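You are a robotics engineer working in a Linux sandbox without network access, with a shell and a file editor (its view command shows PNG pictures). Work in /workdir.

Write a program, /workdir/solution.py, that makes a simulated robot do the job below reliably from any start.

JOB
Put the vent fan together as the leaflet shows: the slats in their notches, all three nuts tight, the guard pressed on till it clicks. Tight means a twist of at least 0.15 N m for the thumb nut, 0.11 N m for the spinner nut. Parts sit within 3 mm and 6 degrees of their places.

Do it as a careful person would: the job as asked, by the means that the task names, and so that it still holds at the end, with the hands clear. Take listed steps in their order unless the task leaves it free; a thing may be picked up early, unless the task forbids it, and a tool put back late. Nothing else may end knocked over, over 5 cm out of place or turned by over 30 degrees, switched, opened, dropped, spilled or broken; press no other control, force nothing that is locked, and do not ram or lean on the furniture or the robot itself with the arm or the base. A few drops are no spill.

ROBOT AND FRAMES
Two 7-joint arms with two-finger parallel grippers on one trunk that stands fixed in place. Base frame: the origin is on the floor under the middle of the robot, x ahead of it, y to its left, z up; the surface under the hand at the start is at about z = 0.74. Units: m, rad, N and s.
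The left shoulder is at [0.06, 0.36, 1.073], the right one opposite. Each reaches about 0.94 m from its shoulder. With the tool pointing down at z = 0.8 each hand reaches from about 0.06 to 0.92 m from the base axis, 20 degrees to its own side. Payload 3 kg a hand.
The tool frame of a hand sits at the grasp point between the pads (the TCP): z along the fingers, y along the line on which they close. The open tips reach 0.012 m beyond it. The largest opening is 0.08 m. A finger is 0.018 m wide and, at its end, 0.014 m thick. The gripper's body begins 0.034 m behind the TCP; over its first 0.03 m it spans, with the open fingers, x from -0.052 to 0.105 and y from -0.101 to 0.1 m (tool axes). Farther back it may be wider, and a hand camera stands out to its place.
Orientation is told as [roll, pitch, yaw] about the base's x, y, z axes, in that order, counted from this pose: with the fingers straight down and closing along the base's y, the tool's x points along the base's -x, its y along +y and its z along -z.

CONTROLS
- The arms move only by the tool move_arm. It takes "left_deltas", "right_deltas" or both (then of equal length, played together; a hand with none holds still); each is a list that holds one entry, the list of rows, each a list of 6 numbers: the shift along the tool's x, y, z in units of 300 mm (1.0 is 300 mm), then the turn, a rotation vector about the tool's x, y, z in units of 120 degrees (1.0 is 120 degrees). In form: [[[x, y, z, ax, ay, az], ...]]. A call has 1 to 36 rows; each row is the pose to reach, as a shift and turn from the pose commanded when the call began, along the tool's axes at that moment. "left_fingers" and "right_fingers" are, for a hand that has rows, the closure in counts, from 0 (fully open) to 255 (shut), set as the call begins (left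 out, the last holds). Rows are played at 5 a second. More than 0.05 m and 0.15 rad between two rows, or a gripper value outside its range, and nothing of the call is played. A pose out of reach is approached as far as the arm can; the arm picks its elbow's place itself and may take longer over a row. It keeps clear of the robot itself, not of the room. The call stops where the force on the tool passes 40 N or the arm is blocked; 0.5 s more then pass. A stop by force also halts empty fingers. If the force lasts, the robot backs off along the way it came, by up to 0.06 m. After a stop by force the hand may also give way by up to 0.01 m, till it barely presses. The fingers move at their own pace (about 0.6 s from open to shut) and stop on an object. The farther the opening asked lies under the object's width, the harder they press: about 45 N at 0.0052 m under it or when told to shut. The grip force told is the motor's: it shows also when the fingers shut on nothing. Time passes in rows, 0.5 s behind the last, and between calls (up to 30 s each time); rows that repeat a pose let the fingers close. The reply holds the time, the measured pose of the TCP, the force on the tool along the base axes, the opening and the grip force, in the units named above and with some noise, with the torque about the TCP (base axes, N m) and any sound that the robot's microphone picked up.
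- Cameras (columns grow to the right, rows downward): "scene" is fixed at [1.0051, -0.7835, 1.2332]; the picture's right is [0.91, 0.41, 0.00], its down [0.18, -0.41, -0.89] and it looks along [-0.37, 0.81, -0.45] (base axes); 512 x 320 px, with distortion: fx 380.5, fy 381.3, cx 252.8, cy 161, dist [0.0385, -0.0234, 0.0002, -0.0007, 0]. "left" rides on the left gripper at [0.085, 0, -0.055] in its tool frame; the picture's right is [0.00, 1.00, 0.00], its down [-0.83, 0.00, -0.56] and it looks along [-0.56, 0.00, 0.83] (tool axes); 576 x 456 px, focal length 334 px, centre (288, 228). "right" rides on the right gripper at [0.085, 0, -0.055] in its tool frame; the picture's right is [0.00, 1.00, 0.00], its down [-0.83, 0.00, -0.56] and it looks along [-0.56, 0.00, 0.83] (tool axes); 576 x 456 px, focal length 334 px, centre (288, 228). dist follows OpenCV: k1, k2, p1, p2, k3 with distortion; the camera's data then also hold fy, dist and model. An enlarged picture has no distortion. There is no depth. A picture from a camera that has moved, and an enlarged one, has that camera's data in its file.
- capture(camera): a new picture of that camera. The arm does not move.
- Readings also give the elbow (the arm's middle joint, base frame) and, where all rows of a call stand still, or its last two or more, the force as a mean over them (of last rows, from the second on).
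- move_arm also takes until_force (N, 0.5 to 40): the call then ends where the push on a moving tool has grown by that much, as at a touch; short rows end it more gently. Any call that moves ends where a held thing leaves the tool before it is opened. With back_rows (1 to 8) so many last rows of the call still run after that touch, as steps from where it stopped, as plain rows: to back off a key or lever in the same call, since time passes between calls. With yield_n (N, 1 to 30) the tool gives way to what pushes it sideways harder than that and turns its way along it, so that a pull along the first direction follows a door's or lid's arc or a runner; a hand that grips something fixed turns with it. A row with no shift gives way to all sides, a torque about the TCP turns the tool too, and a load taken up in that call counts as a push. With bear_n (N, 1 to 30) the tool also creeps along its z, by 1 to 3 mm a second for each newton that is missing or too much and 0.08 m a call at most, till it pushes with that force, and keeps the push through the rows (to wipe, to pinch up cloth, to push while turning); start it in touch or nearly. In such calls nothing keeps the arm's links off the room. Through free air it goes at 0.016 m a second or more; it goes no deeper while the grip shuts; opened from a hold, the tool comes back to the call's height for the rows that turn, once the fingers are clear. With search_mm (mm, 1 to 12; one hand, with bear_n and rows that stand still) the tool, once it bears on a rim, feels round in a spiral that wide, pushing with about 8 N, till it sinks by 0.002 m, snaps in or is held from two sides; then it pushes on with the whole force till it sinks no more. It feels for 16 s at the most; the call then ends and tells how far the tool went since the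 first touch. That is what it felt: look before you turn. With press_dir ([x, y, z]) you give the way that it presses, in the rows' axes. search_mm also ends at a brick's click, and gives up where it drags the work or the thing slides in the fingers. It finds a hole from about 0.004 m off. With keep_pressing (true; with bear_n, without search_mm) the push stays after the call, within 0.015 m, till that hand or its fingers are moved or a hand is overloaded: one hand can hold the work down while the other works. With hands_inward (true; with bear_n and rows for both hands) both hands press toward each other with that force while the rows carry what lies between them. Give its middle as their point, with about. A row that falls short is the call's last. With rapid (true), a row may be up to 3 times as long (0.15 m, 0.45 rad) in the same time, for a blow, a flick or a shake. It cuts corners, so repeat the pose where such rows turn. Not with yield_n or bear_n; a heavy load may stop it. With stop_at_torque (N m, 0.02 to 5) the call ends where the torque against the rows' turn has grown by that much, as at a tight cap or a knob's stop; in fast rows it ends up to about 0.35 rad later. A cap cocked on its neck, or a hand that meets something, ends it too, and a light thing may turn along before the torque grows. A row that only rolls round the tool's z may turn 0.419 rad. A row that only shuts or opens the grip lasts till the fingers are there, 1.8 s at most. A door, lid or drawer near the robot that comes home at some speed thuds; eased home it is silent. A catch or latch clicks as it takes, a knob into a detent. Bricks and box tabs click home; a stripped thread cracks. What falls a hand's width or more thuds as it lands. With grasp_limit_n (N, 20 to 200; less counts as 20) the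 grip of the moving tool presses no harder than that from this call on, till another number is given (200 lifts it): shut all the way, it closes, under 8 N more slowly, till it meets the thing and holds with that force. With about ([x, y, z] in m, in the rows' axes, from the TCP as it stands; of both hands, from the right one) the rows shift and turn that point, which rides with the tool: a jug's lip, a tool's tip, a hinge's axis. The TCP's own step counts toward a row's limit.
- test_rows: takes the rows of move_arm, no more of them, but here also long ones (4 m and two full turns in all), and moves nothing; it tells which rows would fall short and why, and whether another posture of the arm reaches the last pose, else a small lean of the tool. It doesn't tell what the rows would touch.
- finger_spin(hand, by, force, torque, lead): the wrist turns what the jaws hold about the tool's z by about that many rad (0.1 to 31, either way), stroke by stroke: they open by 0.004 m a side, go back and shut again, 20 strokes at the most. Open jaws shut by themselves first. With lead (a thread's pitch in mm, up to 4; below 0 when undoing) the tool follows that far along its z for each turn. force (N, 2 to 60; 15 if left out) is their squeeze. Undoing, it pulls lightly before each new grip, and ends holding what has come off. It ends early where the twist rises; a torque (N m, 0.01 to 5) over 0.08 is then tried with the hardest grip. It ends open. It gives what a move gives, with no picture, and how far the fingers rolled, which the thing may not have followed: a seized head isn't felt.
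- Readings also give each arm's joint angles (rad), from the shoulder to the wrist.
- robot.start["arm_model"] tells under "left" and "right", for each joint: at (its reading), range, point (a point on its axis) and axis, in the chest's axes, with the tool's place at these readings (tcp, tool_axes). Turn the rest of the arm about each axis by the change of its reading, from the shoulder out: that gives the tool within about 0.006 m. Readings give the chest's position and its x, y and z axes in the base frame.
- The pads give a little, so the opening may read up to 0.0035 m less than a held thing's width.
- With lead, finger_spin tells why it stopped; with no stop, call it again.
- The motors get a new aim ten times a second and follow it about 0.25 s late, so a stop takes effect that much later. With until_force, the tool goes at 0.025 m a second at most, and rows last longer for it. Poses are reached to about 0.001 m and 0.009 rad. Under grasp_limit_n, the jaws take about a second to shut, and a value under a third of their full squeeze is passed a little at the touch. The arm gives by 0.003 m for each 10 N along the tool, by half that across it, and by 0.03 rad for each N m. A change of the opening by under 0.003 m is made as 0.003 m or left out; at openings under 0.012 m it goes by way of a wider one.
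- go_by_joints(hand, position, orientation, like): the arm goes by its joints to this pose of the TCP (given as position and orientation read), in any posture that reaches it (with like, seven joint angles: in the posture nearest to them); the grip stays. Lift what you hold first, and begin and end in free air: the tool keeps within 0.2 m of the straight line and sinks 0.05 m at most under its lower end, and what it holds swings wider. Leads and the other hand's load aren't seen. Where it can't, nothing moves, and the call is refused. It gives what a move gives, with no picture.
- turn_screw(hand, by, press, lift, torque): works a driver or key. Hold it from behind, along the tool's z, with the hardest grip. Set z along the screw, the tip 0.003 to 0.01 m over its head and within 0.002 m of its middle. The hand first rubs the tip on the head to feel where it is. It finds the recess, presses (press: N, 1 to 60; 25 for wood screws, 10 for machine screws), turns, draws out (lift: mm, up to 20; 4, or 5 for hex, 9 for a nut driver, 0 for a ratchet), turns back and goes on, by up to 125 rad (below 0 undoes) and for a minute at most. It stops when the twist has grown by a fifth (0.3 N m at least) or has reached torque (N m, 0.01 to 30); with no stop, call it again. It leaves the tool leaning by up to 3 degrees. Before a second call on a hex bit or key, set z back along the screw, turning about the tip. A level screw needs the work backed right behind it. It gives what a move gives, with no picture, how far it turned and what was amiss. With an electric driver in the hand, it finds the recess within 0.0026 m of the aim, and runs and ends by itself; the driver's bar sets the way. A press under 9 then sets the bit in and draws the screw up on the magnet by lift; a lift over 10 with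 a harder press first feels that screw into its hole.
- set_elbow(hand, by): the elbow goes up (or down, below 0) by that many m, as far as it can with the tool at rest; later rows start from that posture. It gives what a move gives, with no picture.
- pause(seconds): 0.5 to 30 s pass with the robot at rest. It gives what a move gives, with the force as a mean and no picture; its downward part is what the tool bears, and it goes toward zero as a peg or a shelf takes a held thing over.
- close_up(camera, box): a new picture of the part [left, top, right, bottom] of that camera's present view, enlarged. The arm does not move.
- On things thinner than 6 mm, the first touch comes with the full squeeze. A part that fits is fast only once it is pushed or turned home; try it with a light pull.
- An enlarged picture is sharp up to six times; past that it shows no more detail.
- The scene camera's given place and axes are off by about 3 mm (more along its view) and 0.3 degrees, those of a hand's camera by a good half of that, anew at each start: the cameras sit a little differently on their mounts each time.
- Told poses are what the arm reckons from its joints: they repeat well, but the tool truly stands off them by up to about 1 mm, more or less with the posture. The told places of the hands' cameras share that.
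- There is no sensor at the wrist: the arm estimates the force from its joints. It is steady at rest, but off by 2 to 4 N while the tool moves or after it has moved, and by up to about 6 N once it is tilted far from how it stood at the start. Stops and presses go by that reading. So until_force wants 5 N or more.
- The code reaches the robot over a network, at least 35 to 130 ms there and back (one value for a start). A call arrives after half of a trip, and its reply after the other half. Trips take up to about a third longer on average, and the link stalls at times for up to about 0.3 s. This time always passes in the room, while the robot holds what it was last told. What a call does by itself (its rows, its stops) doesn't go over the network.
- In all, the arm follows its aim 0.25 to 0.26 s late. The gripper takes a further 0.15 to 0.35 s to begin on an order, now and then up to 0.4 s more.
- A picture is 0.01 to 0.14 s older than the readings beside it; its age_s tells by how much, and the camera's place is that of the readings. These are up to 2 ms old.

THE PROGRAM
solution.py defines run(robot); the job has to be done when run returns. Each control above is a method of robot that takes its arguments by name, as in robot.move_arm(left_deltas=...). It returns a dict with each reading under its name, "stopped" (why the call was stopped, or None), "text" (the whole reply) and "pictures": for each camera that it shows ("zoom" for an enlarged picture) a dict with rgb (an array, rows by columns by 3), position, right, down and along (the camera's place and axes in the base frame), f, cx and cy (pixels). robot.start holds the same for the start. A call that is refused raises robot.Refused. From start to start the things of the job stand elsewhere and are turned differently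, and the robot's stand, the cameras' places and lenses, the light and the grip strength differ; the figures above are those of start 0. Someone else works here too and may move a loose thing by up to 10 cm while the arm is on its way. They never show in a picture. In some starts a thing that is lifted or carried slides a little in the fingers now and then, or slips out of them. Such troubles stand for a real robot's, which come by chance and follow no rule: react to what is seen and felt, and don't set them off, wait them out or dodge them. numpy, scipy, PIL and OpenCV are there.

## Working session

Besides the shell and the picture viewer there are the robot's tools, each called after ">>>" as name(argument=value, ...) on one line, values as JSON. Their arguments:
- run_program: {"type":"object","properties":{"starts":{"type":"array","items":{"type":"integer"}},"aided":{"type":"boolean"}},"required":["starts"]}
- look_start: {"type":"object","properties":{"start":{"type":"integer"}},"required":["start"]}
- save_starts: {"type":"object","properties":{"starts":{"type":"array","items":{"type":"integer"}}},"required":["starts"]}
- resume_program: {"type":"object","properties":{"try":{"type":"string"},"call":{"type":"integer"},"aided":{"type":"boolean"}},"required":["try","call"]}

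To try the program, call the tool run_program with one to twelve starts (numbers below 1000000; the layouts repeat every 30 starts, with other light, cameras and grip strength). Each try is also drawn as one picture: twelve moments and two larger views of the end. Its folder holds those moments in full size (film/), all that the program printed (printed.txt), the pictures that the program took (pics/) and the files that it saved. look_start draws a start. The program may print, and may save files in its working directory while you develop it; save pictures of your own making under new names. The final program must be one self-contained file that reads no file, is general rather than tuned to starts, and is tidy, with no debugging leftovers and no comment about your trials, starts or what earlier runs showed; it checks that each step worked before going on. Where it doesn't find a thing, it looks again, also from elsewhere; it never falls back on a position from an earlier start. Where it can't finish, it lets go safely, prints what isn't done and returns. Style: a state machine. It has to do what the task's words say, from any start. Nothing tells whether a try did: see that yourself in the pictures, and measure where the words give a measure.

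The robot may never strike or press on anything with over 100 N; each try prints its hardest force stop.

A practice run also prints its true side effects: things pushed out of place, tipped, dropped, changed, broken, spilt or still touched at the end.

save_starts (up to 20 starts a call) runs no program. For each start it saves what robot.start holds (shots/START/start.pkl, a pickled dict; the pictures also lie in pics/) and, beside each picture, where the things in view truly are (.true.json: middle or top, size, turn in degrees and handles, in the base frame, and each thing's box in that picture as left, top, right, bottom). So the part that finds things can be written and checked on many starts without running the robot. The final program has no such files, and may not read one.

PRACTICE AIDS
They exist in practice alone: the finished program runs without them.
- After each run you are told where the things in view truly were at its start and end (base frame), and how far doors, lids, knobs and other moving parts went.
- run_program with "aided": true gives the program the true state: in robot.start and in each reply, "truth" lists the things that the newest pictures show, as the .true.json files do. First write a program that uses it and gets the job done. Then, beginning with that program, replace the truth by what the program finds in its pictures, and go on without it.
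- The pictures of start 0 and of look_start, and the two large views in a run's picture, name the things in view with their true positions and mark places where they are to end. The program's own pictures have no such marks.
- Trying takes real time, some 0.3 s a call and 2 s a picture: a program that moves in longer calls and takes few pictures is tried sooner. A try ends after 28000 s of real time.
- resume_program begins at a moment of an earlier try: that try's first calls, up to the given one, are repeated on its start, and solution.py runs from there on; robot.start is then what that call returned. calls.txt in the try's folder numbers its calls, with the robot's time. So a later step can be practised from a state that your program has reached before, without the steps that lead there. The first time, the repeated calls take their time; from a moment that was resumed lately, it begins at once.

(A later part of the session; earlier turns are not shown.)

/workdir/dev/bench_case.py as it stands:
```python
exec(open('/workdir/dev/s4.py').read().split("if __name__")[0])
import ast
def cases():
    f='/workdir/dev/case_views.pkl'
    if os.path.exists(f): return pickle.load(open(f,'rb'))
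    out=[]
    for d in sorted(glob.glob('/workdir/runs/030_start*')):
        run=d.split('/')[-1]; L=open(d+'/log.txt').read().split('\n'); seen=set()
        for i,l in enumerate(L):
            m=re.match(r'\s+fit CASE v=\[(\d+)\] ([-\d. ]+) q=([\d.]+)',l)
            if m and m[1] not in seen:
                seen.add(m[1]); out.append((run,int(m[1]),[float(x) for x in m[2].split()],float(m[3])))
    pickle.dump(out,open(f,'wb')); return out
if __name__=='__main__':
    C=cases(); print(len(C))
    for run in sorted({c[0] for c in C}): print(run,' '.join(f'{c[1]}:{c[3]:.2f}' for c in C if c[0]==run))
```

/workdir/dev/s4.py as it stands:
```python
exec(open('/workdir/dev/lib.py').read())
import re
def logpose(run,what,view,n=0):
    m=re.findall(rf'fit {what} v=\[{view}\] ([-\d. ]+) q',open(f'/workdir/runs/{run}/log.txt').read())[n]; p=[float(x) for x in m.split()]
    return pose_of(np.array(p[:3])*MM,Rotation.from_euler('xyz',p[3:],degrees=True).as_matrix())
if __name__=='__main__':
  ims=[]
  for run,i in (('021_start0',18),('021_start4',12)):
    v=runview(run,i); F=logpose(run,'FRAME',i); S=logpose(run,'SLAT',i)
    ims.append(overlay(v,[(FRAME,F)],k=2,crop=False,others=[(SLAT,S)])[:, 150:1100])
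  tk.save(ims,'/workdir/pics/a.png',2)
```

```bash
cd /workdir && cat src/p5_bench.py
```

```text
# ---------------------------------------------------------------- handling the parts

@dataclass(frozen=True)
class Part:
    """A kind of part and how it is handled; lengths in mm."""
    name: str
    shape: Shape
    side: str       # the arm that handles it
    height: float
    hold: float     # the grasp point's height over its underside
    width: float    # the opening when it is held
    gape: float     # the opening with which the fingers come down
    lift: float     # its underside's height over the table when it is carried

    def fills(self, arm):
        return abs(arm.opening / MM - self.width) < 2


SLAT_PART = Part("slat", SLAT, "left", 9, 15.5, 6.7, 20, 52)
HOUSING_PART = Part("housing", HOUSING, "right", 72, 41, 41.6, 50, 43)
NUT_PART = Part("thumb nut", NUT, "right", 17, 20, 21.6, 34, 40)
WHEEL_PART = Part("fan wheel", WHEEL, "left", 22, 27, 30.8, 42, 52)
SPINNER_PART = Part("spinner nut", SPINNER, "right", 18, 17.5, 21.9, 34, 43)
GUARD_PART = Part("guard", GUARD, "left", 42, 44, 30.5, 45, 43)

HAND_OUTLINE = MM * np.array([(x, y, 34) for x in (-26, 26) for y in range(-100, 101, 25)]
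                             + [(x, y, 48) for x in (-105, -70, 50) for y in (-25, 25)]
                             + [(0, y, -12) for y in (-35, 35)])
FEELERS = MM * np.array([(0, 0), (1.2, 0), (-1.2, 0), (0, 1.2), (0, -1.2), (2.4, 0), (-2.4, 0)])
OVER_TUBE = TABLE + 98 * MM
BERTH = 0.135


@dataclass
class Load:
    """A part in a hand."""
    part: Part
    pose: np.ndarray    # in the hand's axes
    support: float = 0.0


class Bench:
    """What is known of the table, and the skills that the job's steps share."""

    def __init__(self, robot):
        self.link = Link(robot)
        self.arms = {side: Arm(self.link, side) for side in ("left", "right")}
        self.left, self.right = self.arms.values()
        self.trays, self.leaflet = {}, None
        self.work, self.shape = None, FRAME     # where the frame lies, and what is on top of the work
        self.play = np.zeros(2)                 # how far the housing sits off the frame's middle
        self.spot = None                        # where it should lie
        self.load = None
        self.home = None                        # where the latest part was taken from
        self.fellows = []                       # where the others of its kind are
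        self.stray = None                       # a part that may lie anyhow, and about where
        self.misses = Counter()

    def park(self, arm):
        rest = upright(self.leaflet[0, 3] + 0.03, arm.sign * 0.42, 1.03)
        if gap(arm.pose, rest)[0] > 20 * MM:
            arm.travel(rest)

    def use(self, side):
        """Gives an arm, with the other out of its way."""
        self.park(self.right if side == "left" else self.left)
        return self.arms[side]

    def room(self, arm, hand, beside_tube=False):
        """The least that the hand has to spare: to the leaflet, to its arm's limits and to the housing's tube."""
        points = carry(hand, HAND_OUTLINE)
        ahead = carry(inverse(self.leaflet), points)
        spare = [arm.slack(hand), (ahead[:, 0] + ahead[:, 2] / LEAFLET_SLOPE).min()]
        if beside_tube:
            local = carry(inverse(self.work), points)
            spare.append(np.maximum(np.linalg.norm(local[:, :2], axis=1) - 56 * MM, local[:, 2] - 96 * MM).min())
        return min(*spare, 20 * MM)

    def overlook(self, arm, centre, height):
        """A picture of the table about a place."""
        arm.travel(upright(max(centre[0] - 0.05, self.leaflet[0, 3]), np.clip(centre[1], -0.42, 0.42), height))
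        arm.unwind()
        return arm.look()

    def sight(self, view, guess):
        """Measures the work, if it lies near the guess: what is on top, and then the frame under that."""
        guesses = [pose_of(shift) @ guess for shift in np.r_[[(0, 0, 0)], ring(4 * MM, 0, 6)]]
        top, support = best_fit(self.shape, guesses, [view], lying(self.shape, 1 * MM))
        frame = top
        if self.shape is not FRAME and support > 0.6:
            turns = sorted(np.arange(-44, 46, 2) * DEG, key=abs)
            guesses = [upright(*top[:3, 3], yaw_of(self.work) + turn) for turn in turns]
            frame, support = best_fit(BASE, guesses, [view], (MM, MM, 0.2 * MM, 1e-6, 1e-6, 0.1), reach=2 * MM,
                                      others=[(self.shape, top)])
        if support < 0.6 or apart(top, frame) > 3 * MM or view.painted(self.shape, top) < FAINTEST_PAINT:
            return False
        self.work, self.play = frame, carry(inverse(frame), top[:3, 3])[:2]
        return True

    def locate(self, arm):
        """Measures the work anew, looking farther round if it has moved; gives a picture of it."""
        for ahead, aside, height in ((0, 0, 0.98), (0, 0, 1.05), (0.06, 0.08 * arm.sign, 1.05), (0.06, 0, 1.05)):
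            centre = self.work[:2, 3] + (ahead, aside)
            view = self.overlook(arm, centre, height)
            if any(self.sight(view, guess) for guess in [self.work, *candidates(self.shape, view, centre, 0.16, TABLE, 4)]):
                if np.linalg.norm(centre - self.work[:2, 3]) < 0.04 and height < 1:
                    return view
                return self.overlook(arm, self.work[:2, 3], 0.98)
        raise Setback("the work is not in sight")

    def on_axis(self, height):
        """A pose on the housing's shaft, so many mm over the frame's underside."""
        return shifted(self.work, *self.play, height * MM)

    def on_work(self, pose):
        return np.abs(carry(inverse(self.work), pose[:3, 3])[:2]).max() < 82 * MM

    def on_tray(self, pose):
        return any(cv2.pointPolygonTest(np.float32(corners), np.float32(pose[:2, 3]), False) > 0
                   for corners in self.trays.values())

    def seek(self, arm, part):
        """The poses of the loose parts of a kind that lie level: on their tray, or else round about."""
        tray, work = self.trays[part.side].mean(0), self.work[:2, 3]
        for centre in (tray, (tray + work) / 2, tray + (0.1, 0), tray + (0, arm.sign * 0.1), work + (0.08, 0)):
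            view = self.overlook(arm, centre, 1.03)
            found = [pose for floor in (TRAY_FLOOR, TABLE) for pose, support in find(part.shape, view, centre, 0.24, floor, 12)
                     if support > 0.75 and self.on_tray(pose) == (floor > TABLE) and not self.on_work(pose)
                     and carry(inverse(self.leaflet), pose[:3, 3])[0] > 0]
            if found and part is HOUSING_PART:
                turns = [found[0] @ upright(0, 0, 0, turn) for turn in (0, np.pi / 2)]
                return [max(turns, key=lambda turn: fit(HOLES, turn, [view], [0.3 * MM] * 3 + [1e-6] * 3, 1 * MM)[1])]
            if found:
                return sorted(found, key=lambda pose: apart(pose, self.work))
        self.stray = part, self.work
        raise Setback(f"no {part.name} is in sight")

    def choose_grip(self, arm, part, pose, goals=()):
        """The hand's pose in the part's axes that leaves most room, where it is taken and at one of its goals."""
        misses = self.misses[part.name]
        liked = (0 if part.side == "left" else np.pi / 2) + 1.1 * misses
        step = np.pi if part is SLAT_PART else np.pi / 2 if part is HOUSING_PART else np.pi / 12
        along = (0, 0, 20, -20)[misses % 4] if part is SLAT_PART else 0
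        grips = [upright(along * MM, 0, part.hold * MM, yaw) for yaw in np.arange(0, 2 * np.pi, step)]

        def merit(grip):
            there = max((self.room(arm, goal @ grip) for goal in goals), default=1)
            here = self.room(arm, unrolled(pose @ grip), self.shape is not FRAME)
            roll, pitch, yaw = angles_of(pose @ grip)
            return min(here, there) + MM * (np.cos(yaw - liked) - 20 * abs(roll) + 5 * pitch)

        return max(grips, key=merit)

    def approach(self, arm, part, pose, grip, spread, views=()):
        """Brings the hand over a part, and measures that twice on the way; gives its pose."""
        shape, hover = part.shape, (part.height - part.hold + 22) * MM
        arm.travel(shifted(unrolled(pose @ grip), z=hover + 0.1), part.gape * MM)
        far = arm.look()
        pose, support = fit(shape, pose, [far], lying(shape), 4 * MM)
        if support > 0.5:
            self.descend(arm, part, shifted(unrolled(pose @ grip), z=hover))
            near = arm.look()
            support = fit(shape, pose, [near], spread)[1]
        if support < 0.55:
            raise Setback(f"the {part.name} has moved")
        pose, _ = fit(shape, pose, [*views, far, near], spread)
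        arm.go(shifted(unrolled(pose @ grip), z=hover))
        return pose

    def descend(self, arm, part, hand, deeper=0.0):
        """Lowers the open fingers to a pose at a part, and so much deeper if nothing is in the way."""
        if arm.lower(raised(hand, -deeper)) > 3 * MM + deeper:
            self.misses[part.name] += 1
            raise Setback(f"the fingers met something at the {part.name}")

    def seize(self, arm, part, pose, grip, deeper=0.0):
        self.descend(arm, part, unrolled(pose @ grip), deeper)
        arm.fingers(0)
        if not part.fills(arm):
            self.misses[part.name] += 1
            self.stray = part, pose
            raise Setback(f"the fingers missed the {part.name}")
        self.misses[part.name] = 0
        self.load = Load(part, pose_of((inverse(arm.pose) @ pose)[:3, 3] * (1, 0, 1), grip[:3, :3].T))

    def fetch(self, part, goals=(), built_in=()):
        """Finds a part, grips it, and notes how it sits in the fingers."""
        arm, self.fellows = self.use(part.side), list(built_in)
        loose = self.seek(arm, part)
        self.home = loose.pop(self.misses[part.name] % len(loose))
        self.fellows += loose
        grip = self.choose_grip(arm, part, self.home, goals)
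        self.seize(arm, part, self.approach(arm, part, self.home, grip, lying(part.shape, 0.7 * MM)), grip)
        pose, self.load.support = fit(part.shape, arm.pose @ self.load.pose, [arm.look()], lying(part.shape, 0.02 * MM))
        if self.load.support < 0.5:
            raise Setback(f"the {part.name} sits badly in the fingers")
        self.load.pose = inverse(arm.pose) @ pose
        return arm

    def hand_for(self, pose):
        """The hand's pose that gives the held part this pose."""
        return pose @ inverse(self.load.pose)

    def turned_for(self, pose, yaw):
        """The pose of a round held part at this place when the hand has this yaw."""
        return upright(*pose[:3, 3], yaw + yaw_of(self.load.pose))

    def bring(self, arm, pose):
        """Carries the held part to a pose: low, but within a berth of the tube high enough to clear it."""
        goal, drop = self.hand_for(pose), self.load.pose[2, 3]
        low = TABLE + self.load.part.lift * MM - drop
        way = [arm.aim, *arm.line(arm.aim, goal, 5 * MM)]
        near = [hand for hand in way if apart(hand, self.work) < BERTH]
        if self.shape is FRAME or min(apart(hand, self.work) for hand in way) > 0.085:
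            corners = [at_height(hand, max(low, arm.aim[2, 3])) for hand in (arm.aim, goal)]
        else:
            corners = [at_height(hand, low) for hand in (arm.aim, near[0]) if apart(arm.aim, self.work) > BERTH]
            corners += [at_height(hand, OVER_TUBE - drop) for hand in (near[0], near[-1])]
            if apart(goal, self.work) > BERTH:
                corners.append(at_height(goal, OVER_TUBE - drop))
        arm.go(*corners, goal, stride=0.02)

    def inspect(self, arm):
        """Checks that the held part still sits in the fingers as it did; gives the picture."""
        load = self.load
        view, expected = arm.look(), arm.pose @ load.pose
        spread = (1 * MM, 1 * MM, 0.3 * MM, 0.02, 0.02, 0.02)
        fits = [fit(load.part.shape, raised(expected, -sag * MM), [view], spread, 2 * MM) for sag in (0, 3, 6, 9)]
        pose, support = max(fits, key=lambda pair: pair[1] + 0.12 * (pair is fits[0]))
        distance, turn = gap(pose, expected)
        if not load.part.fills(arm) or support < load.support - 0.35 or distance > 2 * MM or turn > 3 * DEG:
            raise Setback(f"the {load.part.name} has slid in the fingers")
        return view

    def measure(self, shape, guess, views, spread, others=()):
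        """Fits a shape to pictures in which the held part hides some of it."""
        others = [*others, *((self.load.part.shape, view.hand @ self.load.pose) for view in views)]
        return fit(shape, guess, views, spread, others=others)

    def confirm(self, shape, guess, views, others=()):
        """The pose of the work, or of a part of it, as seen past the held part."""
        pose, support = self.measure(shape, guess, views, lying(shape, 0.7 * MM), others)
        if support < 0.5 or apart(pose, guess) > 5 * MM:
            raise Setback("the work isn't where it was")
        return pose

    def set_down(self, arm, pose, hover, allowed):
        """Lowers the held part to a pose; where it lands more than allowed above it, feels round for the way in."""
        for x, y in FEELERS:
            hand = shifted(self.hand_for(pose), x, y)
            arm.go(at_height(arm.aim, hand[2, 3] + hover), raised(hand, hover), stride=0.02)
            if arm.lower(raised(hand, -2 * MM)) < allowed + 2 * MM:
                return
        raise Setback(f"the {self.load.part.name} doesn't go into its place")

    def release(self, arm, gape):
        arm.rise(0.5 * MM)
        arm.fingers(gape * MM)
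        self.load = None

    def put_back(self, arm):
        """Lays the held part down where it was taken from."""
        part, home = self.load.part, self.home
        if not part.shape.period:
            home = self.turned_for(home, np.pi / 2 * (part.side == "right"))
        homes = [home @ upright(0, 0, 0, turn) for turn in (0, np.pi)]
        home = max(homes, key=lambda home: self.room(arm, self.hand_for(home)))
        self.bring(arm, raised(home, 20 * MM))
        arm.lower(self.hand_for(raised(home, -4 * MM)))
        self.release(arm, part.gape)
        self.stray = None

    def clear_hands(self):
        """Lets go of whatever is gripped, and lifts the hands."""
        for arm in self.arms.values():
            if arm.reading("gripper_force") > 5:
                arm.fingers(arm.opening + 10 * MM)
            if arm.pose[2, 3] < TRAVEL - 5 * MM:
                arm.go(at_height(arm.aim, TRAVEL), stride=0.02)
```

```bash
cd /workdir && cat src/p6_job.py
```

```text
# ---------------------------------------------------------------- the job

STEPS = ("survey", "slats", "housing", "thumb_nut", "wheel", "spinner", "guard", "finish")
FRAME_YAW = -45 * DEG
PITCH, THREAD = 1 * MM, 6 * MM
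PROBE = 8 * DEG
PATIENCE = 8


@dataclass(frozen=True)
class Screwing:
    """How a kind of nut is done up."""
    part: Part
    stroke: float   # the turn of one grip
    twist: float    # N m that count as tight
    press: float    # how far the hand bears down in the last strokes, so that the table holds the fan


THUMB_SCREWING = Screwing(NUT_PART, 60 * DEG, 0.15, 0)
SPINNER_SCREWING = Screwing(SPINNER_PART, 180 * DEG, 0.11, 4 * MM)


class Job(Bench):
    """The leaflet's steps as states. Each looks, acts, and names the state that follows."""

    def __init__(self, robot):
        super().__init__(robot)
        self.tight_nuts, self.cracked = 0, False
        self.step = "survey"    # the step to go back to after a setback

    # ---- finding the way about

    def survey(self):
        """Calibrates the cameras; finds trays, leaflet and frame, and a spot to work on."""
        tries = self.misses["survey"]
        self.misses["survey"] += 1
        for arm in self.arms.values():
            x, y, z = arm.pose[:3, 3]
            arm.go(upright(x, np.clip(y, -0.42, 0.42), max(z, 1.04)), opening=WIDEST)
        for arm in self.arms.values():
            arm.go(upright(0.46 + 0.05 * (0, -1, 1)[tries % 3], arm.sign * (0.22 + 0.03 * (tries % 2)), 1.05))
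        views = []
        for side, arm in self.arms.items():
            mount, support = find_mount(arm.look())
            if support < 0.85:
                raise Setback(f"the {side} fingers aren't seen clearly")
            arm.mount = mount
            view = arm.look()
            self.trays[side] = find_tray(view)
            if self.trays[side] is None:
                raise Setback(f"the {side} tray is not in sight")
            arm.balance = find_balance(view, self.trays[side])
            views.append(arm.look())
        leaflet = find_leaflet(views, min(tray[:, 0].min() for tray in self.trays.values()))
        low, high = self.trays["right"][:, 1].max(), self.trays["left"][:, 1].min()
        frames = [pair for view in views for pair in find(FRAME, view, (0.65, (low + high) / 2), 0.24, TABLE)]
        if leaflet is None or not frames:
            raise Setback("the leaflet or the frame is not in sight")
        self.leaflet, self.work = leaflet, max(frames, key=lambda pair: pair[1])[0]
        x, y, _ = carry(leaflet, (0.133, (low + high) / 2, 0))
        self.spot = upright(x, y, TABLE, FRAME_YAW)
        return "slats"

    def on_spot(self):
        return apart(self.work, self.spot) < 10 * MM and abs(wrap(yaw_of(self.work) - yaw_of(self.spot))) < 6 * DEG

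    def slide(self, arm, grips, width, gape):
        """Slides the work to its spot and turns it there, by the grip that leaves most room."""
        self.misses["slide"] += 1
        if self.misses["slide"] > 2 * PATIENCE:
            raise Setback("the work doesn't stay on its spot")
        start, turn = self.work, wrap(yaw_of(self.spot) - yaw_of(self.work))
        shift = np.r_[self.spot[:2, 3] - start[:2, 3], 0]
        way = [pose_of(shift * share) @ start for share in np.linspace(0, 1, int(np.linalg.norm(shift) / 0.012) + 2)]
        options = []
        for angle in (turn, turn - np.sign(turn) * 2 * np.pi, turn / 2, turn / 4):
            turning = [way[-1] @ upright(0, 0, 0, a) for a in np.linspace(0, angle, int(abs(angle) / 0.1) + 2)]
            for grip in grips:
                hands = [pose @ grip for pose in way + turning]
                merit = min(self.room(arm, hand) for hand in hands) - 4 * MM * abs(wrap(turn - angle)) - MM * abs(angle)
                options.append((merit + 0.3 * MM * np.cos(arm.wrist(hands[len(hands) // 2])), grip, hands))
        _, grip, hands = max(options, key=lambda option: option[0])
        arm.travel(raised(hands[0], 0.06), gape * MM)
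        if not self.sight(arm.look(), start) or apart(self.work, start) > 4 * MM:
            raise Setback("the work isn't where it was")
        arm.go(raised(self.work @ grip, 0.055))
        if arm.lower(self.work @ grip) > 3 * MM:
            raise Setback("the fingers met something at the work")
        arm.fingers(0)
        if abs(arm.opening / MM - width) > 3.5:
            raise Setback("the fingers missed the work")
        try:
            arm.follow([at_height(hand, arm.aim[2, 3]) for hand in hands])
        finally:
            self.work = at_height(levelled(arm.pose @ inverse(grip)), start[2, 3])
        arm.fingers(gape * MM)

    def slide_frame(self):
        bars = ((69.3, 0, np.pi / 2), (-10, 68, 0), (-10, -68, 0))
        grips = [upright(x * MM, y * MM, 21 * MM, yaw + half) for x, y, yaw in bars for half in (0, np.pi)]
        self.slide(self.use("left"), grips, 22, 34)

    def slide_case(self):
        height = (HOUSING_SEAT + HOUSING_PART.hold) * MM
        grips = [upright(*self.play, height, yaw) for yaw in np.arange(0, 2 * np.pi, np.pi / 12)]
        self.slide(self.use("right"), grips, HOUSING_PART.width, HOUSING_PART.gape)

    # ---- slats and housing

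    def notch(self, x):
        """The pose of a slat in the notches at x."""
        return self.work @ upright(x * MM, 0, SLAT_SEAT * MM, -np.pi / 2)

    def sits(self, view, shape, seat, others=()):
        pose, support = fit(shape, seat, [view], lying(shape), 2 * MM, others)
        return support > 0.8 and apart(pose, seat) < 2.5 * MM

    def slats(self):
        """Lays the next slat, from the label's side on."""
        view = self.locate(self.use("left"))
        if not self.on_spot():
            self.slide_frame()
            return "slats"
        empty = [x for x in NOTCHES if not self.sits(view, SLAT, self.notch(x), [(FRAME, self.work)])]
        if not empty:
            return "housing"
        arm = self.fetch(SLAT_PART, [self.notch(empty[0])], [self.notch(x) for x in NOTCHES if x not in empty])
        self.bring(arm, raised(self.notch(empty[0]), 18 * MM))
        self.work = self.confirm(FRAME, self.work, [self.inspect(arm)])
        self.set_down(arm, self.notch(empty[0]), 14 * MM, 7.5 * MM)
        self.release(arm, 13)
        if not self.sits(self.locate(arm), SLAT, self.notch(empty[0]), [(FRAME, self.work)]):
            self.stray = SLAT_PART, self.notch(empty[0])
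            raise Setback("the slat doesn't lie in its notches")
        return "slats"

    def housing(self):
        """Sets the housing over the studs."""
        self.locate(self.use("right"))
        if not self.on_spot():
            return "slats"
        goals = [self.work @ upright(0, 0, HOUSING_SEAT * MM, half) for half in (0, np.pi)]
        arm = self.fetch(HOUSING_PART, goals)
        goal = max(goals, key=lambda goal: self.room(arm, self.hand_for(goal)) + MM * np.cos(arm.wrist(self.hand_for(goal))))
        self.bring(arm, raised(goal, 20 * MM))
        self.inspect(arm)
        self.set_down(arm, goal, 17 * MM, 3 * MM)
        self.release(arm, HOUSING_PART.gape)
        view = self.overlook(arm, goal[:2, 3], 0.98)
        self.shape = TUBE
        if not self.sight(view, self.work) or not self.sits(view, HOUSING, self.on_axis(HOUSING_SEAT)):
            self.shape, self.stray = FRAME, (HOUSING_PART, goal)
            raise Setback("the housing doesn't sit on the frame")
        return "thumb_nut"

    # ---- nuts

    def height_on_thread(self, view, shape, seat):
        """How far above its seat a nut stands on a thread; None if there is none."""
        spread = (0.4 * MM, 0.4 * MM, 3 * MM, 1e-6, 1e-6, 1e-6)
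        pose, support = max((fit(shape, raised(seat, share * THREAD), [view], spread) for share in (0, 0.5, 1)),
                            key=lambda pair: pair[1])
        if support > 0.6 and apart(pose, seat) < 2.5 * MM and view.painted(shape, pose) > FAINTEST_PAINT:
            return pose[2, 3] - seat[2, 3]
        return None

    def regrip(self, screwing, seat, height, yaw):
        """Grips a nut that stands on its thread."""
        arm, part = self.right, screwing.part
        hand = upright(*seat[:2, 3], seat[2, 3] + height + part.hold * MM, yaw)
        arm.travel(raised(hand, 25 * MM), part.gape * MM)
        self.descend(arm, part, hand)
        arm.fingers(0)

    def stroke(self, screwing, angle, press=0.0):
        """Turns the gripped nut, lets go and grips anew; gives the twist that the nut bore at the end."""
        arm, part = self.right, screwing.part
        if not part.fills(arm):
            raise Setback(f"the fingers have lost the {part.name}")
        arm.roll(-angle, PITCH * angle / (2 * np.pi), press)
        bearing = arm.reading("ft_torque")[2]
        arm.fingers(31 * MM)
        twist = bearing - arm.reading("ft_torque")[2]
        arm.roll(angle, -press)
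        arm.fingers(0)
        return twist

    def screw(self, screwing, height):
        """Runs the gripped nut down by about this height, then goes on in short strokes till it bears its twist."""
        turn = 2 * np.pi * height / PITCH - 60 * DEG
        while turn > PROBE:
            self.stroke(screwing, min(turn, screwing.stroke))
            turn -= screwing.stroke
        tight = 0
        for angle in [PROBE] * 16 + [60 * DEG, PROBE, PROBE] * 18:
            tight += self.stroke(screwing, angle, screwing.press) > 1.45 * screwing.twist
            if tight == 2:
                return self.clear_hands()
        raise Setback(f"the {screwing.part.name} doesn't come tight")

    def stud(self, sign=-1):
        """The seat of the nut on the right-hand stud (or on the left-hand one)."""
        studs = [self.work @ upright(side * STUD * MM, -side * STUD * MM, NUT_SEAT * MM) for side in (-1, 1)]
        return max(studs, key=lambda stud: sign * stud[1, 3])

    def facing(self):
        """The yaw at which a hand on the right-hand stud faces the tube."""
        x, y = self.work[:2, 3] - self.stud()[:2, 3]
        return np.arctan2(y, x)

    def block(self):
        """Sets the left fingers either side of the frame's left corner, so that the frame cannot turn."""
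        hand = shifted(upright(*self.work[:2, 3], self.work[2, 3] + 19 * MM, self.facing() + np.pi), x=-112 * MM)
        self.left.travel(shifted(hand, x=-20 * MM, z=40 * MM), 38 * MM)
        self.left.go(raised(hand, 22 * MM))
        if self.left.lower(hand) > 3 * MM:
            raise Setback("the left fingers met something at the frame's corner")
        self.left.fingers(26 * MM)

    def thumb_nut(self):
        """Turns a stud to the right-hand side, sets a thumb nut on it and does that up."""
        arm = self.use("right")
        view = self.locate(arm)
        if not self.on_spot():
            self.slide_case()
            return "thumb_nut"
        yaws = [self.facing() + side * THUMB_SCREWING.stroke / 2 for side in (-1, 1)]
        height = self.height_on_thread(view, NUT, self.stud())
        if height is None:
            self.fetch(NUT_PART, built_in=[self.stud(1)])
            views = []
            for yaw in yaws:
                self.bring(arm, self.turned_for(raised(self.stud(), 20 * MM), yaw))
                views.append(self.inspect(arm))
            self.work = self.confirm(BASE, self.work, views, [(TUBE, self.on_axis(0))])
            stud, _ = self.measure(BARE_STUD, self.stud(), views, (1 * MM, 1 * MM, 1e-6, 1e-6, 1e-6, 1e-6))
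            self.set_down(arm, self.turned_for(raised(stud, THREAD), yaws[1]), 8 * MM, 2 * MM)
            self.load, height = None, THREAD
        else:
            self.regrip(THUMB_SCREWING, self.stud(), height, yaws[1])
            height -= 1.5 * MM
        self.block()
        self.screw(THUMB_SCREWING, height)
        height = self.height_on_thread(self.locate(self.use("right")), NUT, self.stud())
        if height is None or height > 2.5 * MM:
            raise Setback("the thumb nut isn't down")
        self.tight_nuts += 1
        if self.tight_nuts == 2:
            return "wheel"
        self.spot = self.spot @ upright(0, 0, 0, np.pi)
        return "thumb_nut"

    # ---- what goes on the shaft and the tube

    def over_tube(self, part, yaw, others=()):
        """Fetches a part and holds it over the shaft; gives its pose there at the height of the frame's underside."""
        arm = self.fetch(part)
        self.bring(arm, self.turned_for(at_height(self.on_axis(0), OVER_TUBE), yaw))
        view = self.inspect(arm)
        if part is GUARD_PART:
            self.work = self.confirm(BASE, self.work, [view], [(TUBE, self.on_axis(0)), (CAPPED, self.on_axis(15))])
            return self.turned_for(self.on_axis(0), yaw)
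        housing = self.confirm(HOUSING, self.on_axis(HOUSING_SEAT), [view], others)
        return self.turned_for(raised(housing, -HOUSING_SEAT * MM), yaw)

    def wheel(self):
        """Slips the fan wheel onto the shaft."""
        arm = self.use("left")
        if self.sits(self.locate(arm), WHEEL, self.on_axis(WHEEL_SEAT), [(TUBE, self.on_axis(0))]):
            return "spinner"
        self.set_down(arm, raised(self.over_tube(WHEEL_PART, 0), WHEEL_SEAT * MM), 36 * MM, 2.5 * MM)
        self.release(arm, 38)
        return "wheel"

    def spinner(self):
        """Sets the spinner nut on the shaft and does it up."""
        arm, yaw = self.use("right"), 170 * DEG
        height = self.height_on_thread(self.locate(arm), SPINNER, self.on_axis(SPINNER_SEAT))
        if height is None:
            axis = self.over_tube(SPINNER_PART, yaw, [(WHEEL, self.on_axis(WHEEL_SEAT))])
            self.set_down(arm, raised(axis, SPINNER_SEAT * MM + THREAD), 8 * MM, 2 * MM)
            self.load, height = None, THREAD
        else:
            self.regrip(SPINNER_SCREWING, self.on_axis(SPINNER_SEAT), height, yaw)
            height -= 1.5 * MM
        self.screw(SPINNER_SCREWING, height)
        height = self.height_on_thread(self.locate(arm), SPINNER, self.on_axis(SPINNER_SEAT))
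        if height is None or height > 2.5 * MM:
            raise Setback("the spinner nut isn't down")
        return "guard"

    def guard(self):
        """Sets the guard on the tube and presses till it clicks."""
        arm = self.use("left")
        self.locate(arm)
        seat = raised(self.over_tube(GUARD_PART, 0), GUARD_SEAT * MM)
        self.cracked |= self.link.heard("crack")
        self.link.sounds.clear()
        self.set_down(arm, seat, 14 * MM, 4 * MM)
        for _ in range(3):
            arm.send(np.zeros((15, 6)), bear_n=30)
            for _ in range(6):
                if arm.reading("ft_force")[2] > 6:
                    arm.rise(0.3 * MM * arm.reading("ft_force")[2])
            arm.aim, arm.trust = arm.pose, 1
            if self.link.heard("snap", "click"):
                self.release(arm, GUARD_PART.gape)
                self.shape = CAPPED
                return "finish"
        raise Setback("the guard doesn't click")

    def finish(self):
        """Checks that the guard sits, and takes the hands away."""
        self.locate(self.use("left"))
        self.park(self.left)
        print("Not done: a thread has cracked." if self.cracked else "Done.")

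    # ---- after a setback

    def recover(self):
        """Lays a held part back, notes a lost one, and lifts the hands."""
        if self.load:
            part, arm = self.load.part, self.arms[self.load.part.side]
            arm.fingers(0)
            if part.fills(arm):
                self.put_back(arm)
            else:
                self.stray, self.load = (part, arm.pose), None
        self.clear_hands()
        return "retrieve" if self.stray else self.step

    def retrieve(self):
        """Looks for a part that has gone astray, and brings it back to its tray."""
        part, place = self.stray
        arm, tray, work = self.use(part.side), self.trays[part.side].mean(0), self.work[:2, 3]
        floors = TABLE + MM * np.array([2, 14, 26, 40] + [56, 70, 84] * (self.shape is TUBE))
        for centre in (place[:2, 3], (tray + work) / 2, tray, work):
            views = [self.overlook(arm, centre + (0, side * 0.04), 0.98) for side in (-1, 1)]
            for pose, _ in find_askew(part.shape, views, centre, 0.12, floors):
                if all(apart(pose, fellow) > 6 * MM for fellow in self.fellows):
                    self.stray = part, pose
                    grip = self.choose_grip(arm, part, pose)
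                    self.seize(arm, part, self.approach(arm, part, pose, grip, ASKEW, views), grip, 3 * MM)
                    arm.rise(20 * MM)
                    return "recover"
        self.stray = None
        return self.step

    def give_up(self):
        print("Not done:", ", ".join(STEPS[STEPS.index(self.step):]))
        for wind_up in (self.recover, self.clear_hands):
            with suppress(Setback):
                wind_up()


def run(robot):
    job, state, setbacks = Job(robot), STEPS[0], Counter()
    while state:
        if state in STEPS:
            job.step = state
        try:
            state = getattr(job, state)()
        except Setback as setback:
            print(f"{state}: {setback}")
            setbacks[job.step] += 1
            state = "recover" if setbacks[job.step] <= PATIENCE else "give_up"
```

```bash
cd /workdir && cat dev/hook.py dev/drop.py dev/lib.py && ls dev && cat dev/t3.py
```

```text
# ---- development wrapper
import pickle as _pk, time as _tm, traceback as _tb
_T0 = _tm.time(); _LOG = open('log.txt', 'w'); _VIEWS = []; _SEEN = {}
def _log(*a): print(*a, file=_LOG, flush=True)
def _sh(T): return ' '.join(f'{x:.1f}' for x in np.r_[T[:3, 3] * 1000, Rotation.from_matrix(T[:3, :3]).as_euler('xyz', degrees=True)])
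def _nm(shape): return next((k for k, v in globals().items() if v is shape), '?')
class _Logged:
    def __init__(s, r): s.r = r; s.start = r.start; s.Refused = r.Refused; s.n = 0; s.pics = 0; s.truth(r.start)
    def truth(s, r):
        for t in r.get('truth') or []:
            key = (tuple(t['centre']), t['yaw'], t['tilt'], tuple(t['foot_top_z']))
            if key not in _SEEN.setdefault(t['name'], set()):
                _SEEN[t['name']].add(key); _log('      TRUTH', t['name'], t['centre'], t['yaw'], t['tilt'], t['foot_top_z'])
    def __getattr__(s, name):
        def call(**k):
            r = getattr(s.r, name)(**k); s.n += 1
            if name in ('capture', 'close_up'): s.pics += 1; _log(f'#{s.n} PIC {s.pics}', k); s.truth(r); return r
            if name == 'test_rows': return r
            h = k.get('hand') or ('left' if 'left_deltas' in k else 'right')
            extra = [l[:200] for l in r['text'].split('\n') if not l.startswith(('left_', 'right_', 'chest', 'time_s', 'left joints', 'right joints', 'stops so far', 'truth'))]
            o = {a: b for a, b in k.items() if not a.endswith('deltas') and a != 'hand'}
            rows = len((k.get(h + '_deltas') or [[]])[0])
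            _log(f"#{s.n} {name[:6]} {h[0].upper()} t={r['time_s']} n={rows} {o or ''} p={np.round(np.array(r[h+'_position'])*1000,1).tolist()} o={np.degrees(r[h+'_orientation']).round(1).tolist()} F={r[h+'_ft_force']} Tz={r[h+'_ft_torque'][2]} j={r[h+'_joint angles'][:3]} w={_tm.time()-_T0:.0f} op={r[h+'_opening']*1000:.1f} g={r[h+'_gripper_force']} {extra or ''}")
            s.truth(r)
            return r
        return call
_depth = [0]
_fit, _find, _vinit = fit, find, View.__init__
def fit(shape, guess, views, spread, *a, **k):
    T, q = _fit(shape, guess, views, spread, *a, **k)
    if not _depth[0]: _log(f'   fit {_nm(shape)} v={[v.index for v in views]} {_sh(T)} q={q:.2f} moved={np.round((T[:3,3]-guess[:3,3])*1e3,1)}')
    return T, q
def find(shape, view, *a, **k):
    _depth[0] += 1; r = _find(shape, view, *a, **k); _depth[0] -= 1
    _log(f'   find {_nm(shape)} v={view.index}', *[f'[{_sh(T)} q={q:.2f}]' for T, q in r])
    return r
_askew = find_askew
def find_askew(shape, views, *a, **k):
    _depth[0] += 1; r = _askew(shape, views, *a, **k); _depth[0] -= 1
    _log(f'   askew {_nm(shape)} v={[v.index for v in views]}', *[f'[{_sh(T)} q={q:.2f}]' for T, q in r])
    return r
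_stroke = Job.stroke
def _st(self, screwing, angle, press=0.0):
    t = _stroke(self, screwing, angle, press); _log(f'   twist {angle/DEG:.0f} {t:.2f}'); return t
Job.stroke = _st
def _init(self, picture, place, opening, mount, balance):
    _vinit(self, picture, place, opening, mount, balance); self.index = len(_VIEWS) + 1
    _VIEWS.append(({k: v for k, v in picture.items() if k != 'rgb'}, place, opening, mount, balance)); _pk.dump(_VIEWS, open('views.pkl', 'wb'))
View.__init__ = _init
_print = print
def print(*a, **k):
    if 'file' in k or str(a[0]).startswith(('Done', 'Not done')): _print(*a, **k)
    if 'file' not in k: _log('>>>', *a)
_run = run
def run(robot):
    try: _run(_Logged(robot))
    except Exception: _log(_tb.format_exc()); raise
if 'Job' in globals():
    def _wrap(name):
        f = getattr(Job, name)
        def g(self, *a, **k):
            _log('==', name); return f(self, *a, **k)
        setattr(Job, name, g)
    for _n, _f in list(vars(Job).items()):
        if callable(_f) and _f.__code__.co_argcount == 1 and _n not in ('on_spot', 'facing'): _wrap(_n)


# ---- drop injection
PATIENCE = 25
_DROP = {'rng': None, 'armed': False, 'now': False, 'p': 0.55, 'kinds': None}
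_fetch, _bring, _follow = Bench.fetch, Bench.bring, Arm.follow
def _f(self, part, *a, **k):
    if _DROP['rng'] is None: _DROP['rng'] = np.random.default_rng(int(self.link.robot.start['pictures']['scene']['rgb'].sum()))
    r = _fetch(self, part, *a, **k); _DROP['armed'] = _DROP['rng'].random() < _DROP['p'] and (not _DROP['kinds'] or part.name in _DROP['kinds']); _DROP['part'] = part.name; return r
def _b(self, arm, pose):
    _DROP['now'], _DROP['armed'] = _DROP['armed'], False
    return _bring(self, arm, pose)
def _fo(self, poses, opening=None):
    if not _DROP['now']: return _follow(self, poses, opening)
    _DROP['now'] = False
    k = int(_DROP['rng'].integers(1, len(poses)))
    _follow(self, poses[:k]); self.play(poses[k:k + 3], self.opening + 0.01); self.fingers(0)
    _log('DROPPED', _DROP['part'], k, len(poses))
    raise Setback('drop')
Bench.fetch, Bench.bring, Arm.follow = _f, _b, _fo
import sys,glob,pickle,json,os
for _f in sorted(glob.glob('/workdir/src/p[123]*.py')): exec(compile(open(_f).read(),_f,'exec'))
sys.path.insert(0,'/workdir/dev'); import tk
def loadv(path,h,mount=None):
    p=pickle.load(open(path,'rb'))
    if 'last' in p: place,op=p['last'][h+'_position'],p['last'][h+'_opening']
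    else:
        told=np.c_[p['right'],p['down'],p['along']]; place=p['position']-told@MOUNT[:3,:3].T@MOUNT[:3,3]; op=0.08
    return View(p,place,op,MOUNT if mount is None else mount)
def overlay(v,items,k=2,crop=True,others=()):
    im=cv2.resize(v.rgb,None,fx=k,fy=k,interpolation=cv2.INTER_CUBIC); allp=[]
    for shape,pose in items:
        e=v.edges(shape,pose,0.4*MM,others)
        if e is None: continue
        px=(v.project(e['points'])[0]+0.5)*k-0.5; allp.append(px)
        ok=e['found']&(np.abs(e['offset'])<np.maximum(0.35*MM*e['scale'],0.8))
        for q,o in zip(px,ok): cv2.circle(im,(int(q[0]*16),int(q[1]*16)),14,(0,255,0) if o else (255,0,0),-1,cv2.LINE_AA,4)
    if crop and allp:
        a=np.vstack(allp);lo=np.maximum(a.min(0)-25,0).astype(int);hi=(a.max(0)+25).astype(int); im=im[lo[1]:hi[1],lo[0]:hi[0]]
    return im
def sheet(ims,f,cols=3,w=520,h=None):
    h=h or int(w*0.8); out=[]
    for i in ims:
        s=min(w/i.shape[1],h/i.shape[0]); out.append(cv2.resize(i,None,fx=s,fy=s,interpolation=cv2.INTER_AREA if s<1 else cv2.INTER_CUBIC))
    tk.save(out,f,cols)
def show(T): return np.round(np.r_[T[:3,3]*1000,Rotation.from_matrix(T[:3,:3]).as_euler('xyz',degrees=True)],2)
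def bundle(items,views,mount=None,free=(2e-3,2e-3,1e-6,4e-3,4e-3,4e-3),spread=(.01,.01,.003,1e-6,1e-6,.1)):
    """items: [shape,pose]; one camera mount for all views"""
    mount=MOUNT.copy() if mount is None else mount.copy(); m0=mount.copy(); n=len(items); p0=[it[1].copy() for it in items]
    for span in np.r_[np.geomspace(4*MM,.4*MM,10),[.4*MM]*4]:
        H=np.diag(1/np.square(np.r_[free,np.tile(spread,n)]))
        err=[np.r_[a[:3,3]-b[:3,3],Rotation.from_matrix(a[:3,:3]@b[:3,:3].T).as_rotvec()] for a,b in [(m0,mount)]+[(a,it[1]) for a,it in zip(p0,items)]]
        g=H@np.concatenate(err); res=[]
        for v in views:
            v.camera=v.hand@mount
            for i,(sh,T) in enumerate(items):
                e=v.edges(sh,T,span)
                if e is None: continue
                J=np.zeros((len(e['offset']),6+6*n))
                J[:,6+6*i:12+6*i]=np.c_[e['gain'],np.cross(e['points']-T[:3,3],e['gain'])]
                J[:,:3]=-e['gain']@v.hand[:3,:3]; J[:,3:6]=-np.cross(e['points']-v.camera[:3,3],e['gain'])@v.hand[:3,:3]
                H=H+J.T@(J*e['weight'][:,None]); g=g+J.T@(e['weight']*e['offset']); res.append(np.sqrt(np.average(e['offset']**2,weights=e['weight']+1e-9)))
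        d=np.linalg.solve(H,g)
        mount=pose_of(mount[:3,3]+d[:3],spin(d[3:6])@mount[:3,:3])
        for i,it in enumerate(items):
            s=d[6+6*i:12+6*i]; it[1]=pose_of(it[1][:3,3]+s[:3],spin(s[3:])@it[1][:3,:3])
    for v in views: v.camera=v.hand@mount
    return mount,res
def dmount(m): return np.round(np.r_[(m[:3,3]-MOUNT[:3,3])*1e3,Rotation.from_matrix(m[:3,:3]@MOUNT[:3,:3].T).as_rotvec()*1e3],2)
def groupfix(shape,obs,span=1*MM,others=()):
    """per edge group: least-squares shift (lateral, z) in mm over (view,pose) pairs"""
    out={}
    for v,T in obs:
        e=v.edges(shape,T,span,others)
        if e is None: continue
        t=shape.tangents[e['keep']]; lat=np.cross(t,[0,0,1.]); up=np.cross(lat,t); gl=e['gain']@T[:3,:3]*MM
        for g,a,b,o,w,f in zip(shape.groups[e['keep']],(gl*lat).sum(1),(gl*up).sum(1),e['offset'],e['weight'],e['found']): out.setdefault(g,[]).append((a,b,o,w,f))
    for g in sorted(out):
        a=np.array(out[g]);J=a[:,:2];w=a[:,3]
        d=np.linalg.solve(J.T@(J*w[:,None])+np.eye(2)*.5,J.T@(w*a[:,2])); l=(J[:,0]*w)@a[:,2]/((J[:,0]**2)@w+1e-9)
        P=shape.points[shape.groups==g]*1e3; t=shape.tangents[shape.groups==g][0]
        print(f'g{g} p0={np.round(P[0],1)} out={np.round(np.cross(t,[0,0,1]))} n={len(a)} found={a[:,4].mean():.2f} w={w.mean():.2f} lat,z={np.round(d,2)} latonly={l:.2f}')
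np.set_printoptions(suppress=True,linewidth=200)
def calib(v):
    f=v.fingers; r=find_mount(v); v.fingers=f; return r
def startmount(s,h):
    st=pickle.load(open(f'/workdir/shots/{s}/start.pkl','rb')); return calib(View(st['pictures'][h],st[h+'_position'],.08,MOUNT))[0]
FLAT=(.01,.01,.001,1e-6,1e-6,.1); ROUND=(.01,.01,.001,1e-6,1e-6,1e-6)
from PIL import Image
_BAL={}
def runview(run,i,raw=False):
    """view number i (1-based) of a run folder"""
    d=glob.glob(f'/workdir/runs/{run}')[0]; V=pickle.load(open(d+'/views.pkl','rb')); meta,place,op,mount,*bal=V[i-1]
    if bal: bal=bal[0]
    elif raw: bal=np.ones(3)
    else:
        k=2 if np.allclose(mount,V[1][3]) else 4
        if (d,k) not in _BAL: w=runview(run,k,True); _BAL[d,k]=find_balance(w,find_tray(w))
        bal=_BAL[d,k]
    for f in sorted(glob.glob(d+'/pics/*.json')):
        if f.endswith('true.json'): continue
        j=json.load(open(f))
        if np.allclose(j['position'],meta['position'],atol=1e-6) and abs(j['f']-meta['f'])<1e-6 and j.get('age_s')==meta.get('age_s',j.get('age_s')):
            v=View({**meta,'rgb':np.array(Image.open(f[:-4]+'png').convert('RGB'))},place,op,mount,bal); v.index=i; v.bal=bal; return v
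askew.pkl
base.py
bench_case.py
c1.py
c2.py
c3.py
c4.py
case_views.pkl
cut.sh
dig.py
drop.py
drops.py
e1.py
e10.py
e11.py
e12.py
e2.py
e3.py
e4.py
e5.py
e6.py
e7.py
e8.py
e9.py
ed.py
hook.py
lay.py
lib.py
mounts.pkl
s1.py
s2.py
s3.py
s4.py
s5.py
s6.py
s7.py
s8.py
slatobs.pkl
strokes.py
t1.py
t2.py
t3.py
t4.py
t5.py
t6.py
t7.py
tk.py
twist.py
v1.py
v2.py
v3.py
x1.py
x2.py
x3.py
x4.py
exec(open('/workdir/dev/bench_case.py').read().split("if __name__=='__main__':\n    C=")[0])
for f in ('p4_arm','p5_bench','p6_job'): exec(open(f'/workdir/src/{f}.py').read())
import time
_bf=best_fit; Q=[]
def best_fit(*a,**k):
    r=_bf(*a,**k); Q.append(round(r[1],2)); return r
rng=np.random.default_rng(0)
C=list(cases())
for d in sorted(glob.glob('/workdir/runs/030_start*')):
    for m in re.findall(r'fit FAN v=\[(\d+)\] ([-\d. ]+) q=([\d.]+)',open(d+'/log.txt').read())[:1]: C.append((d.split('/')[-1],int(m[0]),[float(x) for x in m[1].split()],'fan'))
last=None
for run,i,p,q in sorted(C,key=lambda c:c[:2]):
    if run!=last: print('\n'+run[-2:],end=' '); last=run
    v=runview(run,i); J=Job.__new__(Job); J.shape=CAPPED if q=='fan' else TUBE; J.play=np.zeros(2)
    J.work=upright(p[0]*MM+rng.uniform(-.004,.004),p[1]*MM+rng.uniform(-.004,.004),TABLE,p[5]*DEG+rng.uniform(-.1,.1)); Q.clear()
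    if abs(v.hand[2,3]-.882)<.004:
        J.work=upright(p[0]*MM+.001,p[1]*MM-.001,TABLE,p[5]*DEG+.01)
        G=logpose(run,'GUARD',i); T,s=fit(BASE,J.work,[v],lying(BASE,.7*MM),others=[(GUARD,G),(TUBE,J.on_axis(0)),(CAPPED,J.on_axis(15))]); print(f'G{s:.2f}',end=' '); continue
    ok=J.sight(v,J.work); how=''
    if not ok: how='f'; ok=any(J.sight(v,pose) for pose in candidates(J.shape,v,J.work[:2,3],.16,TABLE,4))
    f=[apart(x,J.work)<.006 for x in candidates(J.shape,v,J.work[:2,3]+(.05,-.05),.16,TABLE,4)]; Q[:0]=[0]
    print(f"{'' if ok else 'FAIL'}{how}{Q[-2]*100:.0f}/{Q[-1]*100:.0f}{'' if any(f) else '!'}:{v.painted(J.shape,J.on_axis(0))*10:.0f}",end=' ')
```

```bash
cd /workdir && cat dev/t5.py dev/t6.py dev/t7.py dev/drops.py dev/dig.py; nproc; ls runs | tail -40 | tr '\n' ' '
```

```text
exec(open('/workdir/dev/drops.py').read())
def full():
    s=Shape(1.5)
    s.rectangle(-55,55,-3.8,3.8,9); s.rectangle(-55,55,-3.8,22.2,0); s.line((-55,22.2,1.5),(55,22.2,1.5))
    for side in (-1,1):
        s.line((side*55,6,1.5),(side*55,22,1.5)); s.rod(2.7,(side*56,0,4.5),(side*63.5,0,4.5))
        s.line((side*64,-2,4.5),(side*64,2,4.5))
    s.box(-55,55,-3.8,3.8,0,9); s.box(-55,55,0,22.2,0,1.5); s.box(-63.5,63.5,-1.9,1.9,2.6,6.4)
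    s.paint("grey",[(x,y,z) for x in (-48,-24,0,24,48) for y,z in ((0,9),(17,1.5))])
    return s
FULL=full()
if __name__=='__main__':
  for d in sorted(glob.glob('/workdir/runs/030_start*'))[:12]:
    run=d.split('/')[-1]; L=open(d+'/log.txt').read(); o=[]
    for i,p,q in re.findall(r'fit SLAT v=\[(\d+)\] ([-\d. ]+) q=([\d.]+)',L):
        if float(q)<.8 or len(o)>=9 or i in [x[0] for x in o]: continue
        v=runview(run,int(i)); p=[float(x) for x in p.split()]; T=posed(np.array(p[:3])*MM,np.radians(p[3:]))
        U,s=fit(FULL,T,[v],lying(FULL)); o.append((i,f'{float(q)*100:.0f}>{s*100:.0f}({gap(T,U)[0]*1e3:.1f})'))
    print(run[-2:],*[x[1] for x in o])
exec(open('/workdir/dev/t5.py').read().split("if __name__=='__main__':\n  for d")[0])
import time
MID=pose_of((0,9.2*MM,4.5*MM))
ATT=[MID@posed((0,0,0),(r*DEG,p*DEG,h))@inverse(MID) for h in (0,np.pi) for r in (0,45,90,155,180,-45) for p in (0,12,-12)]
def search(views,centre,radius):
    floors=TABLE+MM*np.array([2,14,26])
    guesses=[g for f in floors for v in views for g in candidates(SLAT,v,centre,radius,f,3)]
    rough=[fit(FULL,g,views,ASKEW,5*MM) for g in guesses]
    R=best_of(FULL,views,rough,.2,8*MM)[:6]
    fits=[fit(FULL,levelled(p@MID)@inverse(MID)@a,views,ASKEW,5*MM) for p,_ in R for a in ATT]
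    return rough+fits
C=dropcases('029_*')+dropcases('030_start35')+dropcases('028_*'); out=[]
for run,a,b,p,c,W in C:
    views=[runview(run,a),runview(run,b)]; t=time.time(); F=search(views,p[:2],.12); out.append(F)
    print(run,a,len(F),f'{time.time()-t:.0f}s',flush=True) if 0 else None
pickle.dump((C,out),open('/workdir/dev/askew.pkl','wb'))
exec(open('/workdir/dev/t5.py').read().split("if __name__=='__main__':\n  for d")[0])
C,out=pickle.load(open('/workdir/dev/askew.pkl','rb')); ims=[]
for n,((run,a,b,p,c,W),F) in enumerate(zip(C,out)):
    views=[runview(run,a),runview(run,b)]; tr=c[-1]
    F=[(T,q,min(v.painted(FULL,T) for v in views),carry(T,(0,9.2*MM,4.5*MM))) for T,q in F if q>.4]; F.sort(key=lambda f:-f[1])
    near=[f for f in F if np.linalg.norm(f[3][:2]-tr[0][:2])<.012]; o=f'{n} {run[-7:]}:{a} true t{tr[2]:.0f} z{tr[0][2]*1e3:.0f} |'; kept=[]
    for f in near:
        if all(gap(f[0],k[0])[1]>25*DEG for k in kept) and len(kept)<3: kept.append(f); e=angles_of(f[0])/DEG; o+=f' r{e[0]:.0f} p{e[1]:.0f} z{f[3][2]*1e3:.0f} q{f[1]:.2f} c{f[2]:.1f};'
    print(o)
    ims.append(overlay(views[0],[(FULL,kept[0][0])],k=3) if kept else views[0].rgb)
sheet(ims,'/workdir/pics/a.png',6,300)
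exec(open('/workdir/dev/s4.py').read().split("if __name__")[0])
def dropcases(pat,name='slat',shape='SLAT'):
    out=[]
    for d in sorted(glob.glob('/workdir/runs/'+pat)):
        run=d.split('/')[-1]; L=open(d+'/log.txt').read().split('\n'); armed=None
        for i,l in enumerate(L):
            if l.startswith('DROPPED '+name) or ('held thing left' in l and l.startswith('>>>')): armed=i
            m=re.match(rf'\s+askew {shape} v=\[(\d+), (\d+)\]',l)
            if m and armed is not None:
                hand=[x for x in L[:armed] if x.startswith('#') and ' p=' in x][-1]; p=np.array([float(x)/1000 for x in re.search(r'p=\[([^]]*)\]',hand)[1].split(',')])
                c=[re.search(r'\[([^]]*)\] (\S+) (\S+)',x) for x in L[max(0,armed-14):i] if 'TRUTH' in x and name in x]
                c=[(np.array([float(a) for a in x[1].split(',')]),float(x[2]),float(x[3])) for x in c]
                c=[x for x in c if np.linalg.norm(x[0][:2]-p[:2])<.09]
                fr=[x for x in L[:i] if re.match(r'\s+fit FRAME',x)][-1]; f=[float(x) for x in re.search(r'\] ([-\d. ]+) q',fr)[1].split()]
                if c: out.append((run,int(m[1]),int(m[2]),p,c,upright(f[0]*MM,f[1]*MM,TABLE,f[5]*DEG)))
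                armed=None
    return out
import sys,re,glob,itertools
for d in sorted(glob.glob(f'/workdir/runs/{sys.argv[1]}_start*'),key=lambda s:int(s.split('start')[-1])):
    if len(sys.argv)>2 and d.split('start')[-1] not in sys.argv[2:]: continue
    L=open(d+'/log.txt').read().split('\n'); out=[]; last={}; call=''
    names={'slat':'louvre slat','housing':'motor housing'}
    for i,l in enumerate(L):
        if l.startswith('#'): call=l.split()[0]
        if l.startswith('DROPPED'):
            m=re.match(r'DROPPED (.*) (\d+) (\d+)',l); nm=names.get(m[1],m[1])
            hand=[x for x in L[:i] if x.startswith('#') and ' p=' in x][-1]; p=[float(x)/1000 for x in re.search(r'p=\[([^]]*)\]',hand)[1].split(',')]
            c=[x for x in L[max(0,i-14):i] if 'TRUTH' in x and nm in x]
            c=[x for x in c if sum((a-float(b))**2 for a,b in zip(p[:2],re.search(r'\[([^]]*)\]',x)[1].split(',')))<0.09**2]
            out.append(f'\n  {call} DROP {m[1]} {m[2]}/{m[3]} '+(re.sub(r'.*TRUTH [a-z ]*','',c[-1]).replace('0.','.') if c else '?'))
        elif l.startswith('>>>') and not l.endswith(': drop'):
            t=l[4:].replace('the fingers ','').replace(' the ',' ').replace('retrieve:','R:').replace('something at ','')
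            t=re.sub(r'stopped in row \d+ \(\w+ hand\): ','',t); out.append(t[:64].split(';')[0])
        elif 'Traceback' in l: out.append('CRASH')
    print(d.split('/')[-1],' | '.join(f'{k}'+(f' x{n}' if (n:=len(list(g)))>1 else '') for k,g in itertools.groupby(out))[:int(1500)])
2
020_start4 021_start0 021_start1 021_start3 021_start4 022_start0 023_start0 024_start3 025_start0 026_start0 026_start1 026_start2 026_start4 026_start5 026_start6 027_start4 028_start2 028_start4 028_start7 028_start8 029_start0 029_start1 029_start10 029_start11 029_start12 029_start3 029_start5 029_start9 030_start30 030_start31 030_start33 030_start35 030_start36 030_start39 030_start40 030_start41 030_start42 030_start43 030_start44 030_start62 
```

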